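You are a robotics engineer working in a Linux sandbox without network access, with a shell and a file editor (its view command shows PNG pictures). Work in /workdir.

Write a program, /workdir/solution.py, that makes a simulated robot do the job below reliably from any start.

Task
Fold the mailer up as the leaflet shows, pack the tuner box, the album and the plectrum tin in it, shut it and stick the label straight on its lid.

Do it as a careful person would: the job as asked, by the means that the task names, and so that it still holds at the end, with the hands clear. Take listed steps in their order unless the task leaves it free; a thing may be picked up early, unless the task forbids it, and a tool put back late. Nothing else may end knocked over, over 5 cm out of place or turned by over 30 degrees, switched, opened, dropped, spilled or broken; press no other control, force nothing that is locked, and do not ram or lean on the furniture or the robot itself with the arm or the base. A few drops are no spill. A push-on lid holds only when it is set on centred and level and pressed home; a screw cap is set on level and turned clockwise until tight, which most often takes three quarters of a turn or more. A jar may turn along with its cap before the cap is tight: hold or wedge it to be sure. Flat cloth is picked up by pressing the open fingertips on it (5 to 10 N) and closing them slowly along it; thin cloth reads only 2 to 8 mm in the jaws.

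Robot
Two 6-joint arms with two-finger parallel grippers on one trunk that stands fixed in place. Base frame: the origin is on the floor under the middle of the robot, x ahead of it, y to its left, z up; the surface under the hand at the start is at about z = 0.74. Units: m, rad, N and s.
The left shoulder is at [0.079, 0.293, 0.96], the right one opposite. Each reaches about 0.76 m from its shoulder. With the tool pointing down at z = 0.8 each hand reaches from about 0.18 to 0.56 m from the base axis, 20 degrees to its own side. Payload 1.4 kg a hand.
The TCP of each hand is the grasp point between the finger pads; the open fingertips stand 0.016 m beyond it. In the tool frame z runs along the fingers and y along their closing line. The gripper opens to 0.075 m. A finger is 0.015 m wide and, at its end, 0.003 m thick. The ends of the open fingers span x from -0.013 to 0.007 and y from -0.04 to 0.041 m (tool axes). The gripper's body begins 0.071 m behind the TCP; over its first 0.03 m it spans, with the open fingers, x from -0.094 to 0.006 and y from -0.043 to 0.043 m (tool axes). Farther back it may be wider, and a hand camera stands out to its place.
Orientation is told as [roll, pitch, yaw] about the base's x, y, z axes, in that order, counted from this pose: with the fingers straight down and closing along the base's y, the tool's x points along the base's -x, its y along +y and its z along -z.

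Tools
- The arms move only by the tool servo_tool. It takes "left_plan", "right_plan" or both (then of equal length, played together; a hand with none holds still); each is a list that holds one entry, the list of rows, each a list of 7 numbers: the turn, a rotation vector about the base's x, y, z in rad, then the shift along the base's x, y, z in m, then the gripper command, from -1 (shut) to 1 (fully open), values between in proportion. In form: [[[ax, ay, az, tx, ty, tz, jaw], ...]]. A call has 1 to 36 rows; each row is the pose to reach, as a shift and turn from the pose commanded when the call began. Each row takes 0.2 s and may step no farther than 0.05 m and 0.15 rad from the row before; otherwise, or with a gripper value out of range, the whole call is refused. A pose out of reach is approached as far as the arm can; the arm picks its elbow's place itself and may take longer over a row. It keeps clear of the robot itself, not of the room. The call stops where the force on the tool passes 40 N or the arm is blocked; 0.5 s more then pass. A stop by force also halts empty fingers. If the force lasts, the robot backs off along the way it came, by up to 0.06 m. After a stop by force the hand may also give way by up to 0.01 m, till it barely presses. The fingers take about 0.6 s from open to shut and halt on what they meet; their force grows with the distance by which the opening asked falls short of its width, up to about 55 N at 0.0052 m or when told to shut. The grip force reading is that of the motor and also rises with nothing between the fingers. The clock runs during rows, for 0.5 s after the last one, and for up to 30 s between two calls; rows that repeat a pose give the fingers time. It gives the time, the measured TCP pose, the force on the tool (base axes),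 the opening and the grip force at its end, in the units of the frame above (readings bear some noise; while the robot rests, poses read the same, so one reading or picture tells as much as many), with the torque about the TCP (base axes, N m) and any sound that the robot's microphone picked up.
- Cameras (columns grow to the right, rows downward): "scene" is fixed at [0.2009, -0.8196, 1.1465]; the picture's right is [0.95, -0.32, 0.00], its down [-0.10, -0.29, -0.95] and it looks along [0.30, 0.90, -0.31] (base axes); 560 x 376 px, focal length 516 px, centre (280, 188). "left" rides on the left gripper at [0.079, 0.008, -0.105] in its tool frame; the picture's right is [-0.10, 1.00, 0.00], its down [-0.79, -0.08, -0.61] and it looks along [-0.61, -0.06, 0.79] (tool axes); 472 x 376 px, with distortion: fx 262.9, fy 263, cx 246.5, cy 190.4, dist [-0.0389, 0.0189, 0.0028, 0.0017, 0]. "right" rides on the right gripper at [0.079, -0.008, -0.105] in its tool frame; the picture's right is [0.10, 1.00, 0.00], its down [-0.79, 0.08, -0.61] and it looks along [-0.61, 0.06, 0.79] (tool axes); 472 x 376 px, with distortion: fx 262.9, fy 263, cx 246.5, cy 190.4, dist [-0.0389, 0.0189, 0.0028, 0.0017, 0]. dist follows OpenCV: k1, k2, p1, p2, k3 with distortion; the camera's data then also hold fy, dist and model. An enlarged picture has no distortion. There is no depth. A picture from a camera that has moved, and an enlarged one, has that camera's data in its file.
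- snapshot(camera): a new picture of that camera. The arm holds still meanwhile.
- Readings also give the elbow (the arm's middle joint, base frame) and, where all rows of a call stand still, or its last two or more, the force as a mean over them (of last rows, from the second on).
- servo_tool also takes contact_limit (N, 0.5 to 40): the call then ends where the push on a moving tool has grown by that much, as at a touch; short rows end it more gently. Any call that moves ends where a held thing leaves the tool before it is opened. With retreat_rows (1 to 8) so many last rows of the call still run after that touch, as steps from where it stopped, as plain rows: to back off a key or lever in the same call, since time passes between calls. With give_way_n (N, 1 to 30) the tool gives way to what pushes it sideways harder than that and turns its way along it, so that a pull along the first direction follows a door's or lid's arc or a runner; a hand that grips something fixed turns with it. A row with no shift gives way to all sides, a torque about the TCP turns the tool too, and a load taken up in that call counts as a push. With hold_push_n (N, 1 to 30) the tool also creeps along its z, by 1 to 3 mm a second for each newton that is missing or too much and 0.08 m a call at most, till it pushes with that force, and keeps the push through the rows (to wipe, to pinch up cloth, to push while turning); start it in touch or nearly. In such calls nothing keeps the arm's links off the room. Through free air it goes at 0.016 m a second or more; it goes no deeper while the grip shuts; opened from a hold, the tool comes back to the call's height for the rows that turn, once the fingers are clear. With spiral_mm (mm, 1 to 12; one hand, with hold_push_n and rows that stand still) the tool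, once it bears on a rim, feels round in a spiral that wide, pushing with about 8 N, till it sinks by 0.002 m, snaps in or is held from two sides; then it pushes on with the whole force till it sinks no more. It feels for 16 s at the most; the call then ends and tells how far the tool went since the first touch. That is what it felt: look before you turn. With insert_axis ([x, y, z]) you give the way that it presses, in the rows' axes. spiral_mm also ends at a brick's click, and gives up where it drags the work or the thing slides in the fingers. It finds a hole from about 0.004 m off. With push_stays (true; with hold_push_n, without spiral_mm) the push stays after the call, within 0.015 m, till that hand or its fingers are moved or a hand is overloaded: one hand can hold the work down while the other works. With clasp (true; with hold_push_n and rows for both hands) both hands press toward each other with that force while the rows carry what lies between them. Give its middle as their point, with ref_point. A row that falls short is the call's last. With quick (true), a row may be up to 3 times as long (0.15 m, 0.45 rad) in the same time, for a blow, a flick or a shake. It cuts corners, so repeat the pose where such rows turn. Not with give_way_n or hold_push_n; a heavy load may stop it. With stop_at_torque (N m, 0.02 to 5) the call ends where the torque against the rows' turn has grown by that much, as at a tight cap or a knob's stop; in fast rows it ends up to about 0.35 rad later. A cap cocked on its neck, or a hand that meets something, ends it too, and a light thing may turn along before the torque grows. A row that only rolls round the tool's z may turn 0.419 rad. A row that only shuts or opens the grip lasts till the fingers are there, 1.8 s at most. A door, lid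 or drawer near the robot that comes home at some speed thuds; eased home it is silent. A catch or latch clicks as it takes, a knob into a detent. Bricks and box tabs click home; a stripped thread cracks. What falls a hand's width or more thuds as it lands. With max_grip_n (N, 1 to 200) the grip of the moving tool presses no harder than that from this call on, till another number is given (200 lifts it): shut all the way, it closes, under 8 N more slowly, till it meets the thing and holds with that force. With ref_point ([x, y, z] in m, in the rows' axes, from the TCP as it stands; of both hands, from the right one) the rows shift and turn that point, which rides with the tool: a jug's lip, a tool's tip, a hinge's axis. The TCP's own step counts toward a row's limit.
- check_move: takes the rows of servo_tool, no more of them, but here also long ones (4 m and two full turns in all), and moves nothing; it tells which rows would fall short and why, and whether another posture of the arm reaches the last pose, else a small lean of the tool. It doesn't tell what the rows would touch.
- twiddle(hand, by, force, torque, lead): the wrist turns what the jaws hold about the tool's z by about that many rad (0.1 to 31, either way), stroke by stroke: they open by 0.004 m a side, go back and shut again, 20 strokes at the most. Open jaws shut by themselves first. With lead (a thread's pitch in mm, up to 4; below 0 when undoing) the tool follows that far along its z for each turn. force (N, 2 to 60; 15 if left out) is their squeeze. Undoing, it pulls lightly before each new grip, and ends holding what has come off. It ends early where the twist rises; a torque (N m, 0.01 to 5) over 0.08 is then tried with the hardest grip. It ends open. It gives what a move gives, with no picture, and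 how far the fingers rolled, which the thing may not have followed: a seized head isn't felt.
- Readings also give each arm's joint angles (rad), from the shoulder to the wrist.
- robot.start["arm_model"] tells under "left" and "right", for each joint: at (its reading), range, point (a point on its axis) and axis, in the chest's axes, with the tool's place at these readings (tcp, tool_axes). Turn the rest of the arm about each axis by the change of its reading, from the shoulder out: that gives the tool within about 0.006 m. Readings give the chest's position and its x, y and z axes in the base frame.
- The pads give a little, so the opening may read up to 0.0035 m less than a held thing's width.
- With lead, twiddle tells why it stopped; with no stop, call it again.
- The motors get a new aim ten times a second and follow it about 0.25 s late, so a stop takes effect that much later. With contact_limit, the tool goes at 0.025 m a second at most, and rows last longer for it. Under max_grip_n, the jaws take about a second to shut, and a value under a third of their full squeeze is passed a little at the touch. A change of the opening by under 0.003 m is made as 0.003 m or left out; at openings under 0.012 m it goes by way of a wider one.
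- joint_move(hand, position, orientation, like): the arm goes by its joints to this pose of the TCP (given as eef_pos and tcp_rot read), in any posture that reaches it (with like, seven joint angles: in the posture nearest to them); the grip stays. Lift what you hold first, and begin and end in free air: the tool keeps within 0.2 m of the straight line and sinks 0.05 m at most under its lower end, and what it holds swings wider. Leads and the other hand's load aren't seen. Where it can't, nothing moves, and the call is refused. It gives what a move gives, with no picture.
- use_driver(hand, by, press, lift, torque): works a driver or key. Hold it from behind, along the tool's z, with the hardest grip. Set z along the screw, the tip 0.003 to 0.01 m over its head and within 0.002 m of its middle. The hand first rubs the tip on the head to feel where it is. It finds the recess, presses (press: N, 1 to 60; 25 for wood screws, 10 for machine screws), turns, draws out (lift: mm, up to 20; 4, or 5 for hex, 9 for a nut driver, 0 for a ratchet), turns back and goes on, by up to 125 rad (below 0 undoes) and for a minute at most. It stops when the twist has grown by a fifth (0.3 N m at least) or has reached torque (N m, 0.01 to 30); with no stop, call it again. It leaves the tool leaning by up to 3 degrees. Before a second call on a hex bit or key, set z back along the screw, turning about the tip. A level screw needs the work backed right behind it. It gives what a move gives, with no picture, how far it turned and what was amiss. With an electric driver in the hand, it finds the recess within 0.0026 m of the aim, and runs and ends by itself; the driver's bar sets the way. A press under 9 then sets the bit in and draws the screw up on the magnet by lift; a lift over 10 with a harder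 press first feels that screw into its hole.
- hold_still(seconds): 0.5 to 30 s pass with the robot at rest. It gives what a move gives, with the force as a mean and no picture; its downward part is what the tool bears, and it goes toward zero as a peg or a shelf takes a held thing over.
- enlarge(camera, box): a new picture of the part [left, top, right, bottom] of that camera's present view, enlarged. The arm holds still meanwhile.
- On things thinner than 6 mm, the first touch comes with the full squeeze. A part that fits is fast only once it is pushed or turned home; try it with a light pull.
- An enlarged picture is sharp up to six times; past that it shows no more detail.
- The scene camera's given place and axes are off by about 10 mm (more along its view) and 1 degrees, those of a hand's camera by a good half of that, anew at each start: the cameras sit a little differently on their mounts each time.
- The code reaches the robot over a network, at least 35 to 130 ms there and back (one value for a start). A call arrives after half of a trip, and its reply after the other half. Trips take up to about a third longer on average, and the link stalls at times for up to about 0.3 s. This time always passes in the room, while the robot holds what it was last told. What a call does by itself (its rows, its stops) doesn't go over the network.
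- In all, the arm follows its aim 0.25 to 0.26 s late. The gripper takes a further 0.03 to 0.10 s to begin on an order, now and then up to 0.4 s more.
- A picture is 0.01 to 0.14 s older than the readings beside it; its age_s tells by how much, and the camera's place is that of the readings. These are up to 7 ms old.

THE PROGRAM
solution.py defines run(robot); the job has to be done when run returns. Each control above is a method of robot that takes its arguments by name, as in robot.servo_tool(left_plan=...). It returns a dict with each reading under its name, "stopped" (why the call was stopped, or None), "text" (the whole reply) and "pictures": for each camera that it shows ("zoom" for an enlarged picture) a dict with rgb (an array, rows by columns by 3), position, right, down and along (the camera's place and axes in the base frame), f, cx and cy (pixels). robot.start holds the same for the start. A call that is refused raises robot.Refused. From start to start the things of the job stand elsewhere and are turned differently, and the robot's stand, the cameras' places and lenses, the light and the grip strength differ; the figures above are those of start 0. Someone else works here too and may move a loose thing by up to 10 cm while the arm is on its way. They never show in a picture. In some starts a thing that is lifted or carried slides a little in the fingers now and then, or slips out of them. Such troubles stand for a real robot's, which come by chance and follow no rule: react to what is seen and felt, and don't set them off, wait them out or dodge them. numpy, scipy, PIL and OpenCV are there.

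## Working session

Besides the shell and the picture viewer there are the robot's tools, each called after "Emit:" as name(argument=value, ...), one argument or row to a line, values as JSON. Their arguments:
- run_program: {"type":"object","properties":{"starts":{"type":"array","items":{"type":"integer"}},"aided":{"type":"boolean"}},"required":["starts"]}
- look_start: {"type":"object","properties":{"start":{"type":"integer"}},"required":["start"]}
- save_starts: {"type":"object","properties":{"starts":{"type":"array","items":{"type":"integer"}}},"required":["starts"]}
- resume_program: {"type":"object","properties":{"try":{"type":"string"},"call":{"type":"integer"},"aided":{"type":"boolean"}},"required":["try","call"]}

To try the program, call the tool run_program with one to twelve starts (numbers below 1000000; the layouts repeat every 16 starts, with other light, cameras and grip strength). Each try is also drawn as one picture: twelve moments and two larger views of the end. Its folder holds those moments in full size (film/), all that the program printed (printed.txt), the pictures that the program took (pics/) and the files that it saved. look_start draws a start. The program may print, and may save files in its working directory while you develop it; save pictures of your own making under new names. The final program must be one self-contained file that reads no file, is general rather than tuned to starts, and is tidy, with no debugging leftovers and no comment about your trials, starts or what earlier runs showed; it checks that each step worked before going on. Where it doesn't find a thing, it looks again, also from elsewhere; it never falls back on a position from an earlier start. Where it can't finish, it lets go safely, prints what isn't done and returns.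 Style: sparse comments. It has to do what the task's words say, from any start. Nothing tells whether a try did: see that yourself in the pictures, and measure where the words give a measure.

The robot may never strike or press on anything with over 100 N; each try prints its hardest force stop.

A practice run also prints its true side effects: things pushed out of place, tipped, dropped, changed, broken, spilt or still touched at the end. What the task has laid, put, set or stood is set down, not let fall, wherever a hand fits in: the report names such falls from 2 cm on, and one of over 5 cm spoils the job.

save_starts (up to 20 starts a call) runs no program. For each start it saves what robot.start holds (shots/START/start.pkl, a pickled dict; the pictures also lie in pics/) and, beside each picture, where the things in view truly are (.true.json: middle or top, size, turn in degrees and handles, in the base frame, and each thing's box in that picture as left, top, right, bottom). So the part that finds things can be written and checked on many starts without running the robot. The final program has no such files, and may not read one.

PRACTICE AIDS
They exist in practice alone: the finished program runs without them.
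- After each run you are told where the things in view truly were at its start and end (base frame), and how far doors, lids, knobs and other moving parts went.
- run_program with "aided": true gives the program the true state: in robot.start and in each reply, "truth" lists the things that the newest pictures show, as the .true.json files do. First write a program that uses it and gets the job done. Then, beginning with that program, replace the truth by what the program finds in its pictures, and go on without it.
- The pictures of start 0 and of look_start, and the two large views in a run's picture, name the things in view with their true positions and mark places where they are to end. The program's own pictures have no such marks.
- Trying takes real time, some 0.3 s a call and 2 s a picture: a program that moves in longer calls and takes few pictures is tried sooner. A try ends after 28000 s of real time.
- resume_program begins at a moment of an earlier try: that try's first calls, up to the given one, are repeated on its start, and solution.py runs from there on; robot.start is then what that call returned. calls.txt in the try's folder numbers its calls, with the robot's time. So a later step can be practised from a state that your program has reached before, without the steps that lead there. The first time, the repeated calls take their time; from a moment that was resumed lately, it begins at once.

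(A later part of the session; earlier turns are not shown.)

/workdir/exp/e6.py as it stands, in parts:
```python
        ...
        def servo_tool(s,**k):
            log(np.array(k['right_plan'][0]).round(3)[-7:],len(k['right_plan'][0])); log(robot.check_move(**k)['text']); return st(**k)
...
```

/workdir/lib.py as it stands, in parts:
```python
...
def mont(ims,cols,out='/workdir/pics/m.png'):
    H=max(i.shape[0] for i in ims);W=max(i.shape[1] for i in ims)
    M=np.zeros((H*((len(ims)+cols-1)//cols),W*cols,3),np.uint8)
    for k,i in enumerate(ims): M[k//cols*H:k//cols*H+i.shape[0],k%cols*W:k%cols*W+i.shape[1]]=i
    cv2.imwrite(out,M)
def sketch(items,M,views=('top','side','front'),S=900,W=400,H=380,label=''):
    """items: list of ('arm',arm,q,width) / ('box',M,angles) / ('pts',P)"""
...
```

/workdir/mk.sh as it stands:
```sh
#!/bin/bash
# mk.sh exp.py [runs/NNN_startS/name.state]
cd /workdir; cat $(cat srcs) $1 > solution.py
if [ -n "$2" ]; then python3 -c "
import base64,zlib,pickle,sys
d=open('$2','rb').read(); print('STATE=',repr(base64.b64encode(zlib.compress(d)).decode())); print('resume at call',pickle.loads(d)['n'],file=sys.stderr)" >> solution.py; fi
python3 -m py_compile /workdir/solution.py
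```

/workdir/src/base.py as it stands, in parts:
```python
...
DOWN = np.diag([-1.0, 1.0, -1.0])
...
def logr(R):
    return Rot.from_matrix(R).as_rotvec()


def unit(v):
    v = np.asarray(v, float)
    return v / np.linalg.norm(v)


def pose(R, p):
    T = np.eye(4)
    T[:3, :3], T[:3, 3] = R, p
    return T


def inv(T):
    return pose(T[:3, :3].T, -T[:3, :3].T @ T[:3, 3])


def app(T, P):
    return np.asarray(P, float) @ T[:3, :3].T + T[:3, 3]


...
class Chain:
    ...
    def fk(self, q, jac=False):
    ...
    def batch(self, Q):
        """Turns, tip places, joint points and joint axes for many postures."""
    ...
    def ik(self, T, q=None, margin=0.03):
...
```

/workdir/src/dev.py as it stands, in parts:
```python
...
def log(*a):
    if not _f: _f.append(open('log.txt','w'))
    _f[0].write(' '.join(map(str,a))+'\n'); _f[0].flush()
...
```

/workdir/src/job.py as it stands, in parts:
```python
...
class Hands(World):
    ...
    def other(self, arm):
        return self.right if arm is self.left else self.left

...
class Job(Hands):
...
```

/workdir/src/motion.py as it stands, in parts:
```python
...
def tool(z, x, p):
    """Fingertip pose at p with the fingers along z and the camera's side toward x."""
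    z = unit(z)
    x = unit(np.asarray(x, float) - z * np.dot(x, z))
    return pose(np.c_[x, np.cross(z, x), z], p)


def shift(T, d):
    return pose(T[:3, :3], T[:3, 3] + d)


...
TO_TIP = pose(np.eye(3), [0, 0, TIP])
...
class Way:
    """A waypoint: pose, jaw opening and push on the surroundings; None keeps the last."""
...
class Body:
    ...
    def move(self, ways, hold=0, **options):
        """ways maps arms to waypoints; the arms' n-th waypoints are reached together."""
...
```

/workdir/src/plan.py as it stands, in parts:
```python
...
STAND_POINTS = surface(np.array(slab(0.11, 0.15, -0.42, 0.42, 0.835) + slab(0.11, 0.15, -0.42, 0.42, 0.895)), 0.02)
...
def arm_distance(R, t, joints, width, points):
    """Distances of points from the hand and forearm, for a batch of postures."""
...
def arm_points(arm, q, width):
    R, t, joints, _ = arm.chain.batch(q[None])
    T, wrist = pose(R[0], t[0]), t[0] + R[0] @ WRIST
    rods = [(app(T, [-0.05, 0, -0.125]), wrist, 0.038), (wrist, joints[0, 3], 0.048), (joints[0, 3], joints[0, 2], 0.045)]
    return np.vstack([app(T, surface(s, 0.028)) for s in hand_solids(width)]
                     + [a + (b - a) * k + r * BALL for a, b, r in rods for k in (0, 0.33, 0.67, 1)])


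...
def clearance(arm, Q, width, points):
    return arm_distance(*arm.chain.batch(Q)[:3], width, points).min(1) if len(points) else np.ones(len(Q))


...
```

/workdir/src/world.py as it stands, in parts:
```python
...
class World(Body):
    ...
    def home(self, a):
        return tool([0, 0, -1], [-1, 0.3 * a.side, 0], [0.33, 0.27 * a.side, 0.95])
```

View /workdir/pics/m.png

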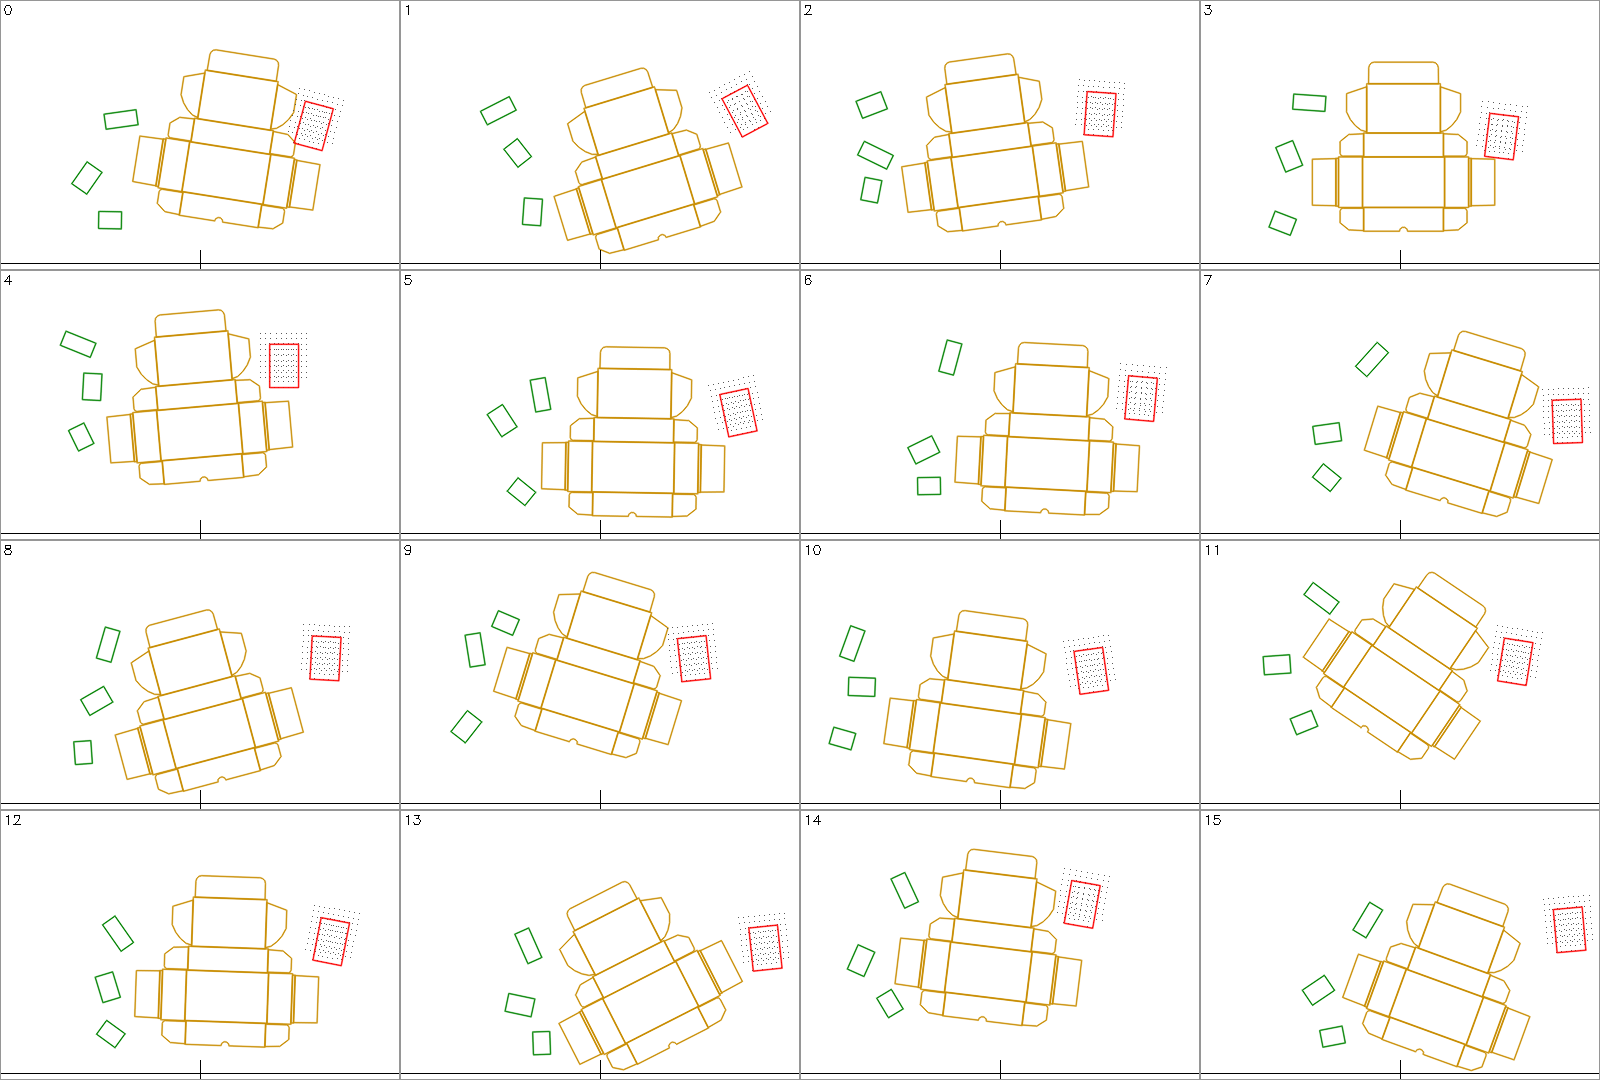

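```bash
cd /workdir && cat exp/common.py exp/e13.py exp/e14.py; for r in 019 020 021; do echo == $r; cut -c1-220 runs/${r}_start4/log.txt | tail -32; done
```

```text
def seen(b,a,tag='seen'):
    v=b.picture(a.name); C,cov,sh=fit_view(v,inv(v.T)@b.M,b.angles,(10,6,3))
    T=inv(C)@inv(nudge(v.on_hand,a.mount)); A=inv(b.M)@a.at
    log('   ',tag,round(sh,2),(T[:3,3]*1000).round(1),'at',(A[:3,3]*1000).round(1),'rot',(logr(T[:3,:3]@A[:3,:3].T)/D).round(1)); return b.M[:3,:3]@(T[:3,3]-A[:3,3])
def press(b,a,T,f):
    b.move({a:[Way(shift(T,0.015*Z)),Way(shift(T,-0.003*Z),speed=0.005)]})
    a.rest(); b.move({a:Way(push=-f*Z)})
def engage(b,a,tilt,op,N,out,edge,along,x,down=10):
    M=b.M; R=M[:3,:3]; out=R@out
    T=tool(-Z*np.cos(tilt*D)-out*np.sin(tilt*D),R@x,[0,0,0]); y=T[:3,1]*np.sign(T[:3,1]@out)
    lead=-y*0.003 if op==0 else y*op/2
    E=M[:3,3]+out*edge+R@along
    T[:3,3]=E+out*0.005-lead+Z*0.001
    b.move({a:[Way(shift(T,0.08*Z),op),Way(shift(T,0.015*Z))]}); b.settle(a,tries=2,tol=0.002)
    e=seen(b,a); T=shift(T,-e)
    b.move({a:Way(shift(T,0.008*Z))}); b.settle(a)
    b.move({a:Way(shift(T,-0.004*Z),speed=0.003)}); a.rest(); mshow(b,a,'land')
    b.move({a:[Way(push=-down*Z),Way(shift(a.goal,-0.005*out),push=-down*Z-(down+N)*0.7*out,speed=0.003)]}); mshow(b,a,'in'); a.rest(); seen(b,a)
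    return lead
def run(robot):
    b=begin(robot); L,a=b.left,b.right; M=b.M; R=M[:3,:3]
    out=-R[:,0]; ax=np.cross(out,Z); H=app(M,[-0.0665,0,MID]); T=a.goal; lead=T[:3,1]*np.sign(T[:3,1]@out)*0.0225; c=T[:3,3]+lead
    zoom(b,[-0.06,-0.03,0.03],0.3); N=8
    def at(t,dr=0,N=0,F=0):
        G=turn(ax,H,t*D); return Way(shift(T,app(G,c-out*dr)-c),push=G[:3,:3]@(-N*out+F*Z),speed=0.005)
    def go(ws,tag,hold=0):
        b.move({a:ws,L:[Way(push=-22*Z-0.7*w.push*[1,1,0]) for w in ws]},hold=hold); mshow(b,a,tag); mshow(b,L); tshow(b)
        if b.reply['stopped']: log(b.reply['text']); raise SystemExit
    go([Way(push=-2*Z-N*out)]+[at(t,0,N,min(4,t/2)) for t in (2,4,6,8,10,12,15)],15)
    go([at(t,0,N,5) for t in (18,21,24,27,30)],30)
    go([at(t,0,N*0.7,5) for t in (35,40,45)],45)
    go([at(t,0,N*0.4,5) for t in (50,55,60)],60)
    go([at(65,0.005,0,5),at(70,0.012,0,5),at(70,0.018,0,4)],70); zoom(b,[-0.06,-0.03,0.03],0.3); save(b,'up')
    last=70
    for top,back in ((70,20),(90,35),(120,60),(150,75)):
        if top>100: b.move({L:[Way(push=NO_PUSH),Way(shift(L.goal,0.02*Z)),Way(shift(L.goal,0.02*Z+R@[0.04,0.06,0]))]}); press(b,L,M@tool([-0.1,-0.8,-1],[-1,0,0],[0.04,0.085,0.003]),20)
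        go([at(t,0.018,0,min(6,(t-last+5)/4)) for t in np.arange(last,top+1,5)],('top',top))
        if top>100: zoom(b,[-0.06,-0.03,0.03],0.3)
        go([at(t,0.018) for t in np.arange(top,back-1,-5)],('back',back),3); last=back
        b.robot.hold_still(seconds=5); tshow(b)
        if top>100: zoom(b,[-0.06,-0.03,0.03],0.3)
M0=pose(rv(Z*5*D),[0.417,0.002,0.74])
def run(robot):
    b=begin(robot); L,a=b.left,b.right; Mb=b.M
    zoom(b,[-0.06,-0.03,0.03],0.3)
    def ang(): return tangles(b.robot.truth)['front']
    def at(t,F=0,r=0.047):
        b.M=M=Mb@inv(M0)@truthM(b.robot.truth)
        G=turn(Y,[-0.0665,0,MID],t*D); p=app(G,[-0.0665-r,-0.06,-0.002])
        return Way(M@tool([0.14,0.1,-1],-Y,p+[0.0225,0,0.003]),push=M[:3,:3]@G[:3,:3]@(F*Z),speed=0.008)
    def note(t): log(b.robot.n,round(b.robot.time),t,'angle',ang(),'F',(b.M[:3,:3].T@a.force).round(1),'near tip',(app(inv(b.M),a.at[:3,3])*1000-[22.5,0,3]).round(1),{k:v for k,v in tangles(b.robot.truth).items() if abs(v)>0.7 and k!='front'})
    def wait(s):
        b.reply=b.robot.hold_still(seconds=s); a.read(b.reply); note('wait')
    def go(ws): b.move({a:ws,L:[Way(push=-20*Z-0.8*w.push*[1,1,0]) for w in ws]})
    def to(top,F=2):
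        for _ in range(16):
            t=ang()
            if t>top-3: break
            go([at(min(t+8,top),F)]); d=ang()-t
            if _%3==0: note(F)
            F=min(12,F+(1.5 if d<4 else -1 if d>12 else 0))
        note(('top',F))
    def release(low):
        go([at(t) for t in np.arange(ang(),low,-8)]); wait(2)
    to(100,4); release(25)
    b.move({L:[Way(push=NO_PUSH),Way(shift(L.goal,0.02*Z)),Way(shift(L.goal,0.02*Z+b.M[:3,:3]@[0.04,0.04,0]))]}); press(b,L,b.M@tool([-0.1,-0.8,-1],[-1,0,0],[0.04,0.06,0.003]),20)
    to(100); wait(15); release(30)
    to(130); release(35)
    to(175); zoom(b,[-0.06,-0.03,0.03],0.2); release(45); zoom(b,[-0.06,-0.03,0.03],0.2)
    to(175); wait(15); release(50); wait(20)
== 019
60 ('to', 90) r goal [-69.4 -50.   47.7] at [-44.7 -47.8  56.7] rot [ 0.7 -5.2 -0.7] F [ 0.1  1.  -1. ] w 0.0451 {'front': 92.3, 'outer_l': 0.5}
62 released r goal [-83.7 -50.   35. ] at [-87.2 -55.1  33.3] rot [-0.7  0.6 -0.7] F [0.1 0.5 0.8] w 0.0451 {'front': 52.4, 'outer_l': 0.5}
    62  {'front': 52.4, 'outer_l': 0.5} ([0.42, 0.001, 0.741], -83.0, 0)
67 ('to', 90) r goal [-72.3 -50.   45.9] at [-45.1 -46.2  58.3] rot [ 0.7 -5.9 -0.9] F [-0.1  1.   0.2] w 0.0451 {'front': 92.3, 'outer_l': 0.5}
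69 released r goal [-83.7 -50.   35. ] at [-86.8 -55.1  31.3] rot [-0.7  0.6 -0.4] F [ 2.2 -0.2 -0.6] w 0.0451 {'front': 56.9, 'outer_l': 0.5}
    69  {'front': 56.9, 'outer_l': 0.5} ([0.42, 0.001, 0.741], -83.0, 0)
77 ('to', 120) r goal [-43.9 -50.   54.6] at [ -9.3 -45.1  62.4] rot [ 1.4 -6.9 -0.8] F [-0.2  2.  -0.9] w 0.0454 {'front': 126.0}
79 released r goal [-74.4 -50.   44.4] at [-70.2 -53.7  44.2] rot [-0.7 -0.8 -0.8] F [2.6 0.1 0.1] w 0.0448 {'front': 51.5}
    79  {'front': 51.5} ([0.422, 0.0, 0.741], -82.0, 0)
  !! call 83 stopped: stopped in row 5 (right hand): the arm was blocked; the commanded pose is now the measured one
  !! call 84 stopped: stopped in row 15 (right hand): the arm was blocked; the commanded pose is now the measured one
84 ('to', 120) r goal [  3.5 -41.4   1.7] at [  3.5 -41.4   1.7] rot [0. 0. 0.] F [-0.8 -0.1  8. ] w 0.0448 {'front': 55.2}
85 dwell r goal [  3.5 -41.4   1.7] at [  3.5 -41.4   1.7] rot [0. 0. 0.] F [-0.8 -0.1  8. ] w 0.0448 {'front': 55.2}
87 released r goal [-90.8 -50.   22.3] at [-81.9 -44.5  14.6] rot [ 1.1 -2.1 -0.3] F [ 3.2 -0.5  3.9] w 0.0448 {'front': 9.5, 'outer_r': 0.5}
    87  {'front': 9.5, 'outer_r': 0.5} ([0.42, 0.002, 0.741], -83.0, 0)
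  !! call 89 stopped: stopped in row 12 (right hand): the arm was blocked; the commanded pose is now the measured one
  !! call 90 stopped: stopped in row 16 (right hand): the arm was blocked; the commanded pose is now the measured one
  !! call 91 stopped: stopped in row 15 (right hand): the arm was blocked (hand on something outside); the commanded pose is now the measured one
  !! call 92 stopped: stopped in row 14 (right hand): the arm was blocked (hand on something outside); the commanded pose is now the measured one
92 ('to', 150) r goal [ 14.5 -35.7   5. ] at [ 14.5 -35.7   5. ] rot [0. 0. 0.] F [-0.8 -1.2  9.1] w 0.0448 {'outer_r': 0.5, 'front': 23.7}
94 released r goal [-93.8 -50.   10.3] at [-76.  -38.    9.3] rot [ 2.  -4.  -0.3] F [ 2.3 -0.4  9.1] w 0.0445 {}
    94  {} ([0.417, 0.003, 0.741], -85.0, 0)
  !! call 96 stopped: stopped in row 9 (right hand): the arm was blocked; the commanded pose is now the measured one
  !! call 97 stopped: stopped in row 16 (right hand): the arm was blocked; the commanded pose is now the measured one
  !! call 98 stopped: stopped in row 15 (right hand): the arm was blocked (hand on something outside); the commanded pose is now the measured one
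  !! call 99 stopped: stopped in row 15 (right hand): the arm was blocked (hand on something outside); the commanded pose is now the measured one
99 ('to', 175) r goal [ 12.2 -35.6   4.9] at [ 12.2 -35.6   4.9] rot [0. 0. 0.] F [-0.3 -1.2  7.5] w 0.0448 {'front': 19.2}
    100  {'front': 19.2} ([0.417, 0.003, 0.741], -85.0, 0)
102 released r goal [-94.  -50.    8.6] at [-73.7 -35.8   9.2] rot [ 2.4 -4.8 -0.5] F [ 3.2 -0.9  9.7] w 0.0445 {}
    102  {} ([0.414, 0.004, 0.741], -86.0, 0)
    103  {} ([0.414, 0.004, 0.741], -86.0, 0)
    104  {} ([0.414, 0.004, 0.741], -86.0, 0)
== 020
59 100 110 angle 59.4 F [-8.2 -0.1  3.6] near tip [-99.5 -65.9  37.5] {'outer_l': 0.6}
60 101 120 angle 62.0 F [-8.6  0.6  4. ] near tip [-97.  -67.2  35.2] {'outer_l': 0.6}
    61  {'front': 62.1, 'outer_l': 0.6} ([0.421, 0.001, 0.741], -83.0, 0)
62 102 110 angle 59.6 F [-2.6  1.4  1.6] near tip [-97.8 -68.6  33.1] {'outer_l': 0.6}
63 103 100 angle 59.7 F [-2.   0.8  0.4] near tip [-98.  -68.5  34.3] {'outer_l': 0.6}
64 104 90 angle 59.8 F [-1.   1.8  0.7] near tip [-98.1 -68.3  35. ] {'outer_l': 0.6}
65 104 80 angle 57.1 F [-1.2  1.8  0.4] near tip [-100.7  -67.5   33.9] {'outer_l': 0.6}
66 105 70 angle 52.6 F [-0.1  1.4 -0.6] near tip [-104.7  -67.3   31.3] {'outer_l': 0.6}
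67 106 60 angle 48.8 F [-0.7  2.  -0.4] near tip [-108.3  -67.1   29.1] {'outer_l': 0.6}
68 106 50 angle 44.1 F [ 0.4  1.4 -0.8] near tip [-112.2  -66.6   25.8] {'outer_l': 0.6}
69 107 40 angle 38.5 F [-1.4  0.4  1.5] near tip [-116.7  -66.4   20.3] {'outer_l': 0.6}
70 108 30 angle 33.3 F [-2.4  0.4  2.2] near tip [-120.1  -66.2   15.1] {'outer_l': 0.6}
71 112 wait angle 32.6 F [-1.6 -0.6  2.7] near tip [-120.2  -66.6   14.5] {'outer_l': 0.5}
75 119 60 angle 49.8 F [-4.7 -2.5 -0.4] near tip [-107.6  -66.4   28.5] {}
76 120 80 angle 56.6 F [-4.5 -2.  -1.7] near tip [-99.2 -68.   33. ] {}
77 121 100 angle 60.1 F [-5.4 -2.9  0.1] near tip [-91.1 -70.5  34.8] {}
78 122 120 angle 63.6 F [-6.4 -1.5  2.3] near tip [-85.7 -69.5  32.6] {}
79 123 135 angle 79.5 F [-6.6 -0.8  2.8] near tip [-77.  -62.5  28.4] {}
80 124 150 angle 88.0 F [-8.3 -1.8  3.6] near tip [-70.  -62.   20.8] {}
81 125 165 angle 89.8 F [-9.5  0.2  7.3] near tip [-68.9 -62.6  11.9] {}
82 126 175 angle 88.4 F [-8.1 -0.1  4.3] near tip [-69.3 -62.8   4.9] {}
    83  {'front': 88.5} ([0.446, 0.0, 0.741], -75.0, 0)
84 132 wait angle 88.9 F [-8.8 -0.4  5.3] near tip [-68.8 -62.5   4.1] {}
85 132 160 angle 87.8 F [ 0.5  2.6 -1. ] near tip [-68.1 -62.5   6.6] {}
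86 134 140 angle 85.6 F [ 1.1  1.4 -3.8] near tip [-69.9 -62.8  16.5] {}
87 134 120 angle 80.2 F [ 0.8  0.6 -1.8] near tip [-76.8 -65.5  27. ] {}
88 135 100 angle 78.3 F [ 0.7  1.  -1.1] near tip [-78.9 -66.1  32.5] {}
89 136 80 angle 68.7 F [ 1.   0.5 -1.1] near tip [-89.4 -66.1  34.1] {}
90 137 60 angle 58.3 F [ 1.9 -0.2 -1.3] near tip [-99.6 -65.8  30.3] {}
91 138 40 angle 49.9 F [ 2.   0.9 -1.4] near tip [-106.6  -65.4   22. ] {}
92 142 wait angle 49.9 F [ 3.1  1.3 -1.1] near tip [-106.5  -65.3   22.1] {}
    93  {'front': 49.9} ([0.446, 0.0, 0.741], -75.0, 0)
== 021
65 97 2.5 angle 80.4 F [-3.3 -1.1 -0.8] near tip [-76.9 -58.8  45.7] {}
68 99 4.0 angle 90.4 F [-5.3 -1.8 -0.5] near tip [-68.1 -59.9  46.1] {}
71 101 7.0 angle 101.0 F [-4.8 -0.8  0.1] near tip [-56.3 -60.2  48.3] {}
71 101 ('top', 7.0) angle 101.0 F [-4.8 -0.8  0.1] near tip [-56.3 -60.2  48.3] {}
72 117 wait angle 101.8 F [-6.  -1.9 -0.7] near tip [-53.  -61.4  48.5] {}
74 122 wait angle 58.3 F [0.5 0.6 1.2] near tip [-109.1  -64.8   23.8] {}
75 123 2 angle 76.1 F [-3.4 -0.  -0.1] near tip [-82.2 -57.9  43.6] {}
78 126 2.5 angle 84.7 F [-4.4 -0.8  0. ] near tip [-72.9 -59.2  45. ] {}
81 128 5.5 angle 99.4 F [-6.1 -1.6 -0.1] near tip [-60.2 -59.5  45.4] {}
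84 131 5.5 angle 123.7 F [-6.   0.1  1.7] near tip [-44.3 -57.7  39. ] {}
85 132 ('top', 5.5) angle 129.2 F [-5.6 -0.5  2.8] near tip [-41.1 -57.5  36.2] {}
87 137 wait angle 68.5 F [ 2.6  0.9 -1.1] near tip [-106.9  -65.1   25.9] {}
88 139 2 angle 82.5 F [-3.2 -1.2 -0.2] near tip [-76.1 -57.7  46.2] {}
91 141 4.0 angle 97.6 F [-4.6 -1.7 -0.3] near tip [-63.  -58.4  46.5] {}
94 144 4.0 angle 119.9 F [-5.5  0.1  1.5] near tip [-46.7 -58.2  40.2] {}
97 146 5.5 angle 133.6 F [-5.7 -0.5  2.9] near tip [-38.3 -58.   34.1] {}
100 148 8.5 angle 139.8 F [-8.2 -0.3  9.8] near tip [-34.8 -58.3  29.3] {'fear_r': -9.7, 'fear_l': -9.7}
103 151 12 angle 144.1 F [-7.8 -0.8 11.8] near tip [-32.9 -58.3  25.6] {'fear_r': -20.1, 'fear_l': -20.1}
103 151 ('top', 12) angle 144.1 F [-7.8 -0.8 11.8] near tip [-32.9 -58.3  25.6] {'fear_r': -20.1, 'fear_l': -20.1}
    104  {'front': 144.1, 'fear_r': -20.3, 'fear_l': -20.3} ([0.431, -0.002, 0.741], -77.0, 0)
106 157 wait angle 82.8 F [ 1.9  1.3 -0.4] near tip [-102.6  -63.1   31.5] {'fear_r': -6.6, 'fear_l': -6.6}
    107  {'front': 82.8, 'fear_r': -6.6, 'fear_l': -6.6} ([0.431, -0.002, 0.741], -77.0, 0)
108 159 2 angle 93.4 F [-4.3 -1.6 -0.9] near tip [-67.3 -58.1  45.8] {'fear_r': -6.6, 'fear_l': -6.6}
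111 161 2 angle 109.7 F [-5.5 -0.6 -0.5] near tip [-54.5 -58.2  43.4] {'fear_r': -6.5, 'fear_l': -6.5}
114 164 3.5 angle 127.2 F [-5.5 -0.1  2.1] near tip [-42.4 -57.8  37.3] {'fear_r': -6.5, 'fear_l': -6.5}
117 166 3.5 angle 138.6 F [-6.8 -0.7  5.1] near tip [-35.8 -57.3  30.5] {'fear_r': -9.2, 'fear_l': -9.2}
120 169 8.0 angle 142.3 F [-7.1 -1.2  9.9] near tip [-33.8 -57.6  27.5] {'fear_r': -16.8, 'fear_l': -16.8}
123 171 12 angle 145.1 F [-7.5  0.3 12. ] near tip [-32.1 -57.7  24.8] {'fear_r': -23.1, 'fear_l': -23.1}
123 171 ('top', 12) angle 145.1 F [-7.5  0.3 12. ] near tip [-32.1 -57.7  24.8] {'fear_r': -23.1, 'fear_l': -23.1}
124 187 wait angle 147.3 F [-7.6 -0.5 10.9] near tip [-30.8 -57.7  23.6] {'fear_r': -29.1, 'fear_l': -29.1}
126 193 wait angle 87.9 F [ 1.5  0.8 -0.9] near tip [-100.9  -63.7   33.1] {'fear_r': -13.9, 'fear_l': -13.9}
127 214 wait angle 87.9 F [ 1.5  0.4 -0.8] near tip [-101.7  -63.2   33.5] {'fear_r': -13.8, 'fear_l': -13.8}
```

```bash
cd /workdir && grep -l check_move exp/*.py; grep -h -B12 -A8 check_move exp/e[0-9].py | head -90; grep -h "meet" runs/0*/log.txt | cut -c1-330 | sort | uniq | head -12; tail -12 runs/026_start3/trace.txt | cut -c1-250
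```

```text
exp/e15.py
exp/e6.py
def run(robot):
    b=Body(robot); L,Rr=b.left,b.right
    M=pose(rv(Z*-9.1*D),[0.388,-0.068,0.74]); R=M[:3,:3]
    fl=lambda p:M@tool([0,-0.6,-1],[-0.3,1,0],p); fr=lambda p:M@tool([0.25,0.1,-1],-Y,p)
    st=robot.servo_tool
    class W:
        def servo_tool(s,**k):
            log(np.array(k['right_plan'][0]).round(3)[-7:],len(k['right_plan'][0])); log(robot.check_move(**k)['text']); return st(**k)
    b.robot=W()
    b.move({L:[Way(fl([0.04,0.09,0.12]),0),Way(fl([0.04,0.07,0.02]))],Rr:[Way(fr([-0.12,-0.08,0.12]),0),Way(fr([-0.138,-0.05,0.015]))]}); mshow(b,M,L); mshow(b,M,Rr)
    log(b.reply['text'])
    b.move({L:Way(),Rr:Way()},hold=5);mshow(b,M,L); mshow(b,M,Rr)
  !! call 49 right hand out of reach, approached as far as the arm can: row 2 (row 2: the arm would meet the other arm; short by 0.006 m and 0.017 rad)
  !! call 51 right hand out of reach, approached as far as the arm can: row 1 (row 1: the arm would meet the other arm; short by 0.022 m and 0.052 rad)
  !! call 53 left hand out of reach, approached as far as the arm can: row 1 (row 1: the arm would meet the other arm; short by 0.018 m and 0.035 rad)
  !! call 53 right hand out of reach, approached as far as the arm can: row 1 (row 1: the arm would meet the other arm; short by 0.03 m and 0.052 rad)
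  !! call 54 left hand out of reach, approached as far as the arm can: row 1 (row 1: the arm would meet the other arm; short by 0.017 m and 0.052 rad)
  !! call 55 left hand out of reach, approached as far as the arm can: row 1 (row 1: the arm would meet the other arm; short by 0.02 m and 0.052 rad)
  !! call 57 left hand out of reach, approached as far as the arm can: row 1 (row 1: the arm would meet the other arm; short by 0.013 m and 0.035 rad)
  !! call 57 right hand out of reach, approached as far as the arm can: row 1 (row 1: the arm would meet the other arm; short by 0.003 m and 0.017 rad)
  !! call 57 right hand out of reach, approached as far as the arm can: row 3 (row 3: the arm would meet the other arm; short by 0.003 m and 0.035 rad)
  !! call 58 left hand out of reach, approached as far as the arm can: row 1 (row 1: the arm would meet the other arm; short by 0.027 m and 0.035 rad)
  !! call 58 right hand out of reach, approached as far as the arm can: row 1 (row 1: the arm would meet the other arm; short by 0.005 m and 0.017 rad)
0.18 0.745 right hand would fall short: row 1 (row 1: the arm would meet the robot's body; short by 0.037 m and 0.0 rad; no clear posture reaches the last pose from here; it does with the tool turned by [0.0, 0.524, 0.0] rad about the base axes)
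52 l goal [103.9 111.7  19.4] at [101.6 110.4  16.6] cmd [44.4 94.4 32.1] push [-8.4 -2.5  2.9] F [ 4.7  4.5 -1.8] w 0.0457 q [ 21.   54.6  72.9  54.8  63.9 -64.9] {'bear_l': 19.8, 'back': 9.7}
52 r goal [-9.5 24.2 10.5] at [-9.  21.7  8. ] cmd [ -0.1   3.  -29.6] push [  6.3   1.9 -20. ] F [-6.8 -0.4 20.2] w 0.0 q [ 49.2  37.  108.   18.5  80.3 -60.4] {'bear_l': 19.8, 'back': 9.7}
53 l goal [101.8 111.1  17.2] at [101.8 111.1  17.2] cmd [111.2 103.2  25. ] push [0. 0. 0.] F [ 6.1  3.6 -1.7] w 0.0457 q [ 20.8  54.6  72.8  55.   63.5 -65.2] {'bear_l': 22.4, 'back': 9.7}
53 r goal [-9.1 21.6  8. ] at [-9.1 21.6  8. ] cmd [ 2.1 31.6  7.4] push [0. 0. 0.] F [-6.6 -1.5 20.5] w 0.0 q [ 49.2  37.  108.1  18.5  80.3 -60.4] {'bear_l': 22.4, 'back': 9.7}
54 l goal [103.3 111.   18.2] at [103.3 111.   18.2] cmd [111.2 103.2  25. ] push [0. 0. 0.] F [ 6.   3.3 -1.8] w 0.0457 q [ 20.7  54.5  72.7  55.   63.4 -65.5] {'bear_l': 22.6, 'back': 9.7}
54 r goal [-9.1 21.5  7.9] at [-9.1 21.5  7.9] cmd [ 2.2 31.5  7.4] push [0. 0. 0.] F [-6.5 -1.4 19.7] w 0.0 q [ 49.2  37.  108.1  18.5  80.3 -60.4] {'bear_l': 22.6, 'back': 9.7}
55 l goal [103.5 110.7  18.9] at [103.5 110.7  18.9] cmd [111.2 103.2  25.1] push [0. 0. 0.] F [ 6.9  3.4 -0.4] w 0.0457 q [ 20.7  54.5  72.5  55.2  63.2 -65.7] {'bear_l': 22.8, 'back': 9.7}
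55 r goal [-9.  21.6  8. ] at [-9.  21.6  8. ] cmd [ 2.3 31.6  7.4] push [0. 0. 0.] F [-5.  -1.4 20. ] w 0.0 q [ 49.3  37.  108.   18.6  80.4 -60.4] {'bear_l': 22.8, 'back': 9.7}
57 l goal [ 96.2 108.   18.3] at [ 96.2 108.   18.3] cmd [111.2 103.1  25.3] push [0. 0. 0.] F [ 7.7  3.  -1. ] w 0.0457 q [ 21.3  54.5  72.9  55.9  63.1 -65.1] {'bear_l': 23.0, 'back': 9.7}
57 r goal [-5.3 22.8  9.9] at [-5.3 22.8  9.9] cmd [ 2.  31.7  7.3] push [0. 0. 0.] F [-4.8 -0.5 21.2] w 0.0 q [ 49.1  36.9 107.8  18.2  80.7 -60.4] {'bear_l': 23.0, 'back': 9.7}
58 l goal [ 96.1 107.2  16.9] at [ 96.1 107.2  16.9] cmd [111.2 103.1  25.3] push [0. 0. 0.] F [ 6.7  2.4 -2.6] w 0.0457 q [ 21.3  54.7  72.9  55.7  62.9 -65.1] {'bear_l': 23.1, 'back': 9.7}
58 r goal [-5.3 22.8  9.9] at [-5.3 22.8  9.9] cmd [ 2.  31.7  7.3] push [0. 0. 0.] F [-5.5 -1.  20.9] w 0.0 q [ 49.1  36.9 107.8  18.2  80.7 -60.4] {'bear_l': 23.1, 'back': 9.7}
```

```bash
cd /workdir && cat > exp/e19.py <<'E'
import re
def run(robot):
    b=Job(robot); L,R=b.left,b.right; rng=np.random.default_rng(1); out=[]
    b.move({a:Way(shift(b.home(a),[0,0.08*a.side,0])) for a in (L,R)})
    def sample(a,lo,hi):
        while True:
            z=unit([rng.normal(0.2,0.35),a.side*rng.normal(-0.2,0.4),-1]); t=rng.uniform(-2.2,2.2)
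            T=tool(z,[-np.cos(t),np.sin(t),0],rng.uniform(lo,hi)); q,e=a.chain.ik(T,a.chain.q0,0.1)
            if e<1e-4 and q[2]>0.9: return q
    def row(a,q,w):
        C=a.cmd@inv(TO_TIP); T=a.chain.fk(q)@inv(TO_TIP)
        return [*map(float,logr(T[:3,:3]@C[:3,:3].T)),*map(float,(T-C)[:3,3]),float(w/0.0375-1)]
    while len(out)<330:
        stand=len(out)>=230
        a,o=(L,R) if rng.random()<0.5 else (R,L); wa,wo=rng.choice([0,0.045,0.075],2)
        qo=o.q_motor if stand else sample(o,[0.28,-0.12,0.72],[0.48,0.12,0.85])
        if clearance(o,qo[None],wo,STAND_POINTS)[0]<0.04: continue
        P=STAND_POINTS if stand else arm_points(o,qo,wo)
        q1=sample(a,[0.15,-0.25,0.72],[0.25,0.25,0.85]) if stand else sample(a,[0.28,-0.12,0.72],[0.48,0.12,0.85])
        T1=a.chain.fk(q1); away=unit([1,0,0]) if stand else unit([rng.normal(0,0.3),a.side,rng.normal(0,0.2)])
        Q=[q1]
        for d in np.arange(0.004,0.3,0.004):
            q,e=a.chain.ik(shift(T1,away*d),Q[-1],0.05)
            if e>1e-4: break
            Q.append(q)
        Q=np.array(Q[::-1]); c=clearance(a,Q,wa,P)
        if c[0]<0.09 or c.min()>0.0: continue
        if not stand and clearance(a,Q,wa,STAND_POINTS).min()<0.035: continue
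        k=np.argmax(c<0.085); Q=Q[k:k+34]
        r=robot.check_move(**{a.name+'_plan':[[row(a,a.q_motor,wa)]+[row(a,q,wa) for q in Q]],o.name+'_plan':[[row(o,qo,wo)]*(len(Q)+1)]})
        out.append(dict(a=a.name,Q=Q,qo=qo,wa=wa,wo=wo,stand=stand,text=r['text'],c=c[k:k+34]))
    pickle.dump((robot.start,out),open('self.pkl','wb'))
    for x in out[:6]: log(x['text'][:300])
    T=shift(L.reported,[0.01,0,0.0])@inv(TO_TIP); log(L.reported[:3,3],L.cmd[:3,3])
    try:
        r=robot.joint_move(hand='left',position=list(map(float,T[:3,3])),orientation=list(map(float,Rot.from_matrix(T[:3,:3]@DOWN).as_euler('xyz')))); log(T[:3,3],r['text'])
        r=robot.servo_tool(left_plan=[[[0,0,0,0,0,0,1]]]); log(r['text'])
    except Exception as e: log(repr(e))
E
./mk.sh exp/e19.py
```

```text
(no output)
```

Emit:
run_program(
  starts=[3],
  aided=true,
)

```text
start 3: the program ran to its end; ended at 111 s after 333 calls; force stops 0; side effects: none; picture: runs/027_start3/film.png
truly, at the start (base frame, m): mailer middle [0.364, -0.008, 0.741], turned -90.0 degrees; tuner box middle [0.432, 0.293, 0.749], turned 22.0 degrees; mailer inside top [0.368, -0.008, 0.743], turned -90.0 degrees; album middle [0.573, 0.24, 0.748], turned 86.0 degrees; plectrum tin middle [0.256, 0.31, 0.748], turned -111.0 degrees; label middle [0.484, -0.266, 0.815], turned -97.0 degrees; mailer front wall middle [0.266, -0.007, 0.741], turned to 0.0 degrees (shut 90.0, open 0.0); mailer right front ear middle [0.266, -0.142, 0.741], turned to -0.0 degrees (shut 90.0, open 0.0); mailer left inner wall middle [0.365, 0.201, 0.741], turned to 0.0 degrees (shut 90.0, open 0.0); mailer right outer wall middle [0.362, -0.148, 0.741], turned to 0.0 degrees (shut 90.0, open 0.0); mailer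 left wall top middle [0.365, 0.167, 0.741], turned to 0.0 degrees (shut 90.0, open 0.0); mailer right wall top middle [0.362, -0.183, 0.741], turned to 0.0 degrees (shut 90.0, open 0.0); mailer left outer wall middle [0.365, 0.132, 0.741], turned to 0.0 degrees (shut 90.0, open 0.0); mailer left front ear middle [0.268, 0.128, 0.741], turned to -0.0 degrees (shut 90.0, open 0.0); mailer right inner wall middle [0.362, -0.217, 0.741], turned to 0.0 degrees (shut 90.0, open 0.0); mailer back wall middle [0.462, -0.009, 0.741], turned to -0.0 degrees (shut 90.0, open 0.0)
truly, at the end (base frame, m): mailer middle [0.364, -0.008, 0.741], turned -90.0 degrees; tuner box middle [0.432, 0.293, 0.749], turned 22.0 degrees; mailer inside top [0.368, -0.008, 0.743], turned -90.0 degrees; album middle [0.573, 0.24, 0.748], turned 86.0 degrees; plectrum tin middle [0.256, 0.31, 0.748], turned -111.0 degrees; label middle [0.484, -0.266, 0.815], turned -97.0 degrees; mailer right inner wall middle [0.362, -0.217, 0.741], turned to 0.0 degrees (shut 90.0, open 0.0); label feeder middle [0.51, -0.269, 0.777], turned -97.0 degrees; mailer left inner wall middle [0.365, 0.201, 0.741], turned to 0.0 degrees (shut 90.0, open 0.0); mailer right wall top middle [0.362, -0.183, 0.741], turned to 0.0 degrees (shut 90.0, open 0.0); mailer left wall top middle [0.365, 0.167, 0.741], turned to 0.0 degrees (shut 90.0, open 0.0); mailer right outer wall middle [0.362, -0.148, 0.741], turned to 0.0 degrees (shut 90.0, open 0.0); mailer right front ear middle [0.266, -0.142, 0.741], turned to -0.0 degrees (shut 90.0, open 0.0); mailer left outer wall middle [0.365, 0.132, 0.741], turned to 0.0 degrees (shut 90.0, open 0.0); mailer left front ear middle [0.268, 0.128, 0.741], turned to -0.0 degrees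 (shut 90.0, open 0.0); mailer right back ear middle [0.459, -0.144, 0.741], turned to 0.0 degrees (shut 90.0, open 0.0)
truly, parts that move: mailer front wall turns from 90 (shut) to 0 (open) degrees: 0 at the start, 0 to 0 on the way, 0 at the end; mailer right front ear turns from 90 (shut) to 0 (open) degrees: -0 at the start, -0 to -0 on the way, -0 at the end; mailer left inner wall turns from 90 (shut) to 0 (open) degrees: 0 at the start, 0 to 0 on the way, 0 at the end; mailer right outer wall turns from 90 (shut) to 0 (open) degrees: 0 at the start, 0 to 0 on the way, 0 at the end; mailer left wall top turns from 90 (shut) to 0 (open) degrees: 0 at the start, 0 to 0 on the way, 0 at the end; mailer right wall top turns from 90 (shut) to 0 (open) degrees: 0 at the start, 0 to 0 on the way, 0 at the end; mailer left outer wall turns from 90 (shut) to 0 (open) degrees: 0 at the start, 0 to 0 on the way, 0 at the end; mailer left front ear turns from 90 (shut) to 0 (open) degrees: -0 at the start, -0 to -0 on the way, -0 at the end
```

```bash
cd /workdir; cut -c1-900 runs/027_start3/log.txt | head -70; cat > t.py <<'E'
from lib import *
import re
st,out=pickle.load(open('runs/027_start3/self.pkl','rb'))
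for stand in (0,1):
    cs=[]
    for x in out:
        if x['stand']!=stand: continue
        m=re.findall(r'row (\d+): the arm would ([a-z\' ]+)',x['text'])
        if not m: cs.append((np.nan,x['c'][-1])); continue
        r=min(int(a) for a,_ in m)
        if r>2: cs.append((x['c'][r-2],x['wa'],x['wo']))
    ok=np.array([c for c in cs if len(c)==3]); print(len(cs),len(ok),np.percentile(ok[:,0]*1000,[0,5,25,50,75,95,100]))
    for w in (0,0.045,0.075): print(w,np.percentile(ok[ok[:,1]==w,0]*1000,[5,50,95]))
E
python3 t.py
```

```text
every row is in reach
right hand would fall short: row 12, 13, 14, 15, 16, 17, 18, 19, 20, 21, 22, 23, 24, 25, 26, 27, 28, 29, 30, 31, 32, 33, 34, 35 (row 12: the arm would meet the other arm; short by 0.004 m and 0.0 rad; another posture of the arm reaches the last pose)
right hand would fall short: row 26, 27, 28, 29, 30, 31, 32, 33, 34, 35 (row 26: the arm would meet the other arm; short by 0.005 m and 0.0 rad; another posture of the arm reaches the last pose)
every row is in reach
right hand would fall short: row 26, 27, 28, 29, 30, 31, 32, 33, 34, 35 (row 26: the arm would meet the other arm; short by 0.004 m and 0.0 rad; another posture of the arm reaches the last pose)
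every row is in reach
[0.33492215 0.35153069 0.949501  ] [0.34541942 0.35607347 0.94844497]
[0.3448 0.3514 0.9655] time_s: 110.0
left_eef_pos: [0.3414, 0.3537, 0.9669]
left_tcp_rot: [0.014, -0.017, -0.302]
left_ft_force: [-2.6, -0.4, -1.1]
left_wrist_torque: [0.02, 0.0, -0.04]
left_width: 0.0749
left_grip_force: 0.2
left_joint angles: [-0.122, 0.185, 0.0, 1.672, 1.264, 1.576, -0.424]
left_elbow: [0.1281, 0.3081, 1.2192]
right_eef_pos: [0.3348, -0.3519, 0.9665]
right_tcp_rot: [0.007, -0.003, 0.298]
right_ft_force: [-1.6, 0.3, -0.2]
right_wrist_torque: [-0.04, -0.03, -0.01]
right_width: 0.0749
right_grip_force: 0.0
right_joint angles: [-0.127, 0.182, 0.0, 1.681, 1.279, 1.562, -0.424]
right_elbow: [0.127, -0.309, 1.22]
chest position: [0.0001, 0.0001, 0.9598]
chest axes: [[1.0, 0.0, 0.0], [0.0, 1.0, 0.0], [0.0, 0.0, 1.0]]
time_s: 110.8
left_eef_pos: [0.3415, 0.3536, 0.967]
left_tcp_rot: [0.014, -0.017, -0.302]
left_ft_force: [-1.9, 0.0, -1.0]
left_mean force: [-1.97, 0.38, -1.0]
left_wrist_torque: [0.03, -0.01, -0.01]
left_width: 0.0749
left_grip_force: 0.0
left_joint angles: [-0.122, 0.185, 0.0, 1.672, 1.264, 1.576, -0.422]
left_elbow: [0.1281, 0.3081, 1.2192]
right_eef_pos: [0.3348, -0.3519, 0.9665]
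right_tcp_rot: [0.007, -0.003, 0.298]
right_ft_force: [0.0, 0.5, 0.3]
right_mean force: [-0.62, 0.44, -0.24]
right_wrist_torque: [-0.05, -0.03, 0.0]
right_width: 0.0749
right_grip_force: 0.1
right_joint angles: [-0.127, 0.182, 0.0, 1.681, 1.279, 1.562, -0.424]
right_elbow: [0.127, -0.309, 1.22]
left joints allow a turn about the tool's z of: [1.571, -2.618]
chest position: [0.0001, 0.0001, 0.9598]
chest axes: [[1.0, 0.0, 0.0], [0.0, 1.0, 0.0], [0.0, 0.0, 1.0]]
230 89 [-19.44 -15.12  -9.12  -0.61  17.7   38.44  62.89]
0 [-12.13   4.97  30.51]
0.045 [-15.94   3.46  49.11]
0.075 [-16.84  -2.    28.48]
100 76 [-30.36 -11.53  -4.21   1.34  12.9   18.98  30.8 ]
0 [-10.13   4.96  25.81]
0.045 [-16.87  -1.16  15.6 ]
0.075 [-9.88 -0.71 18.07]
```

```bash
cd /workdir && cat > t.py <<'E'
from lib import *
import re
st,out=pickle.load(open('runs/027_start3/self.pkl','rb'))
class Rb: start=st
b=Job(Rb)
rows=[]
for x in out:
    m=re.findall(r'row (\d+): the arm would ([a-z\' ]+)',x['text'])
    if not m or x['stand']: continue
    r=min(int(a) for a,_ in m)
    if r<=2: continue
    a=b.arms[x['a']]; o=b.other(a); q=x['Q'][r-2]
    P=arm_points(o,x['qo'],x['wo']); d=arm_distance(*a.chain.batch(q[None])[:3],x['wa'],P)[0]; p=P[d.argmin()]
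    P2=arm_points(a,q,x['wa']); p2=P2[np.linalg.norm(P2-p,axis=1).argmin()]
    rows.append((d.min(),app(inv(o.chain.fk(x['qo'])),p)*1000,app(inv(a.chain.fk(q)),p2)*1000,x,q,a,o))
rows.sort(key=lambda r:-r[0])
for r in rows[:24]+rows[-8:]: print(round(r[0]*1000),r[1].round(),r[2].round(),r[3]['wo'],r[3]['wa'])
ims=[]
for r in rows[:4]:
    ims+=sketch([('arm',r[5],r[4],r[3]['wa']),('arm',r[6],r[3]['qo'],r[3]['wo'])],pose(np.eye(3),[0.33,0,0.74]),S=700)
mont(ims,3)
E
python3 t.py
```

```text
63 [ -72.  -46. -110.] [ -68.  -42. -208.] 0.0 0.045
54 [ -84.  -27. -187.] [-98. -52. -85.] 0.045 0.045
48 [-98. -53. -85.] [-6. 25. -0.] 0.045 0.045
41 [ -37.   46. -192.] [-106.    5. -241.] 0.0 0.045
39 [ -58.   46. -201.] [ -33.   40. -207.] 0.0 0.0
38 [ -88.  -30. -130.] [-98. -26. -85.] 0.075 0.045
35 [-72. -46. -85.] [ -65.   38. -161.] 0.0 0.045
34 [   6.   46. -110.] [-42. -35. -39.] 0.045 0.045
34 [ -80.  -34. -205.] [-98.  40. -85.] 0.075 0.075
32 [ -22.   34. -208.] [ -82.   -6. -214.] 0.0 0.0
31 [ -82.   30. -150.] [-98. -26. -85.] 0.045 0.045
29 [ -72.   46. -110.] [ -45.   46. -224.] 0.0 0.075
28 [ -37.   37. -160.] [-94.  37. -67.] 0.0 0.075
28 [ -75.   30. -170.] [ 110.   20. -115.] 0.075 0.045
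27 [ -98.  -46. -110.] [ -47.  -47. -171.] 0.045 0.0
27 [-98.  68. -85.] [ -77.   31. -219.] 0.075 0.045
27 [-6. 38. -0.] [-98. -46. -85.] 0.075 0.0
26 [ -88.   18. -189.] [ -98.  -23. -110.] 0.0 0.0
24 [ -58.  -46. -181.] [  6.  57. -97.] 0.045 0.075
21 [-73.  22. -59.] [ -98.   46. -110.] 0.0 0.0
21 [ -46.   49. -185.] [-98.  40. -85.] 0.075 0.075
19 [ -31.   43. -200.] [-98.  46. -85.] 0.0 0.0
18 [ -76.  -33. -195.] [-72.  68. -85.] 0.045 0.075
17 [ -75.  -42. -215.] [ 110.   20. -115.] 0.045 0.075
-13 [-94. -22. -67.] [  84.    0. -150.] 0.045 0.075
-13 [-23. -18. -51.] [-19.  35. -67.] 0.0 0.045
-14 [-98. -52. -85.] [ -70.   17. -161.] 0.045 0.075
-16 [-94.  36. -67.] [ -71.   27. -183.] 0.045 0.045
-17 [-19.  -6. -13.] [  58.    0. -150.] 0.0 0.045
-18 [-98.  68. -85.] [ -43.   11. -127.] 0.075 0.075
-18 [-94.  64. -67.] [ -39.   32. -183.] 0.075 0.045
-19 [ 110.   20. -115.] [ -75.   10. -170.] 0.075 0.075
```

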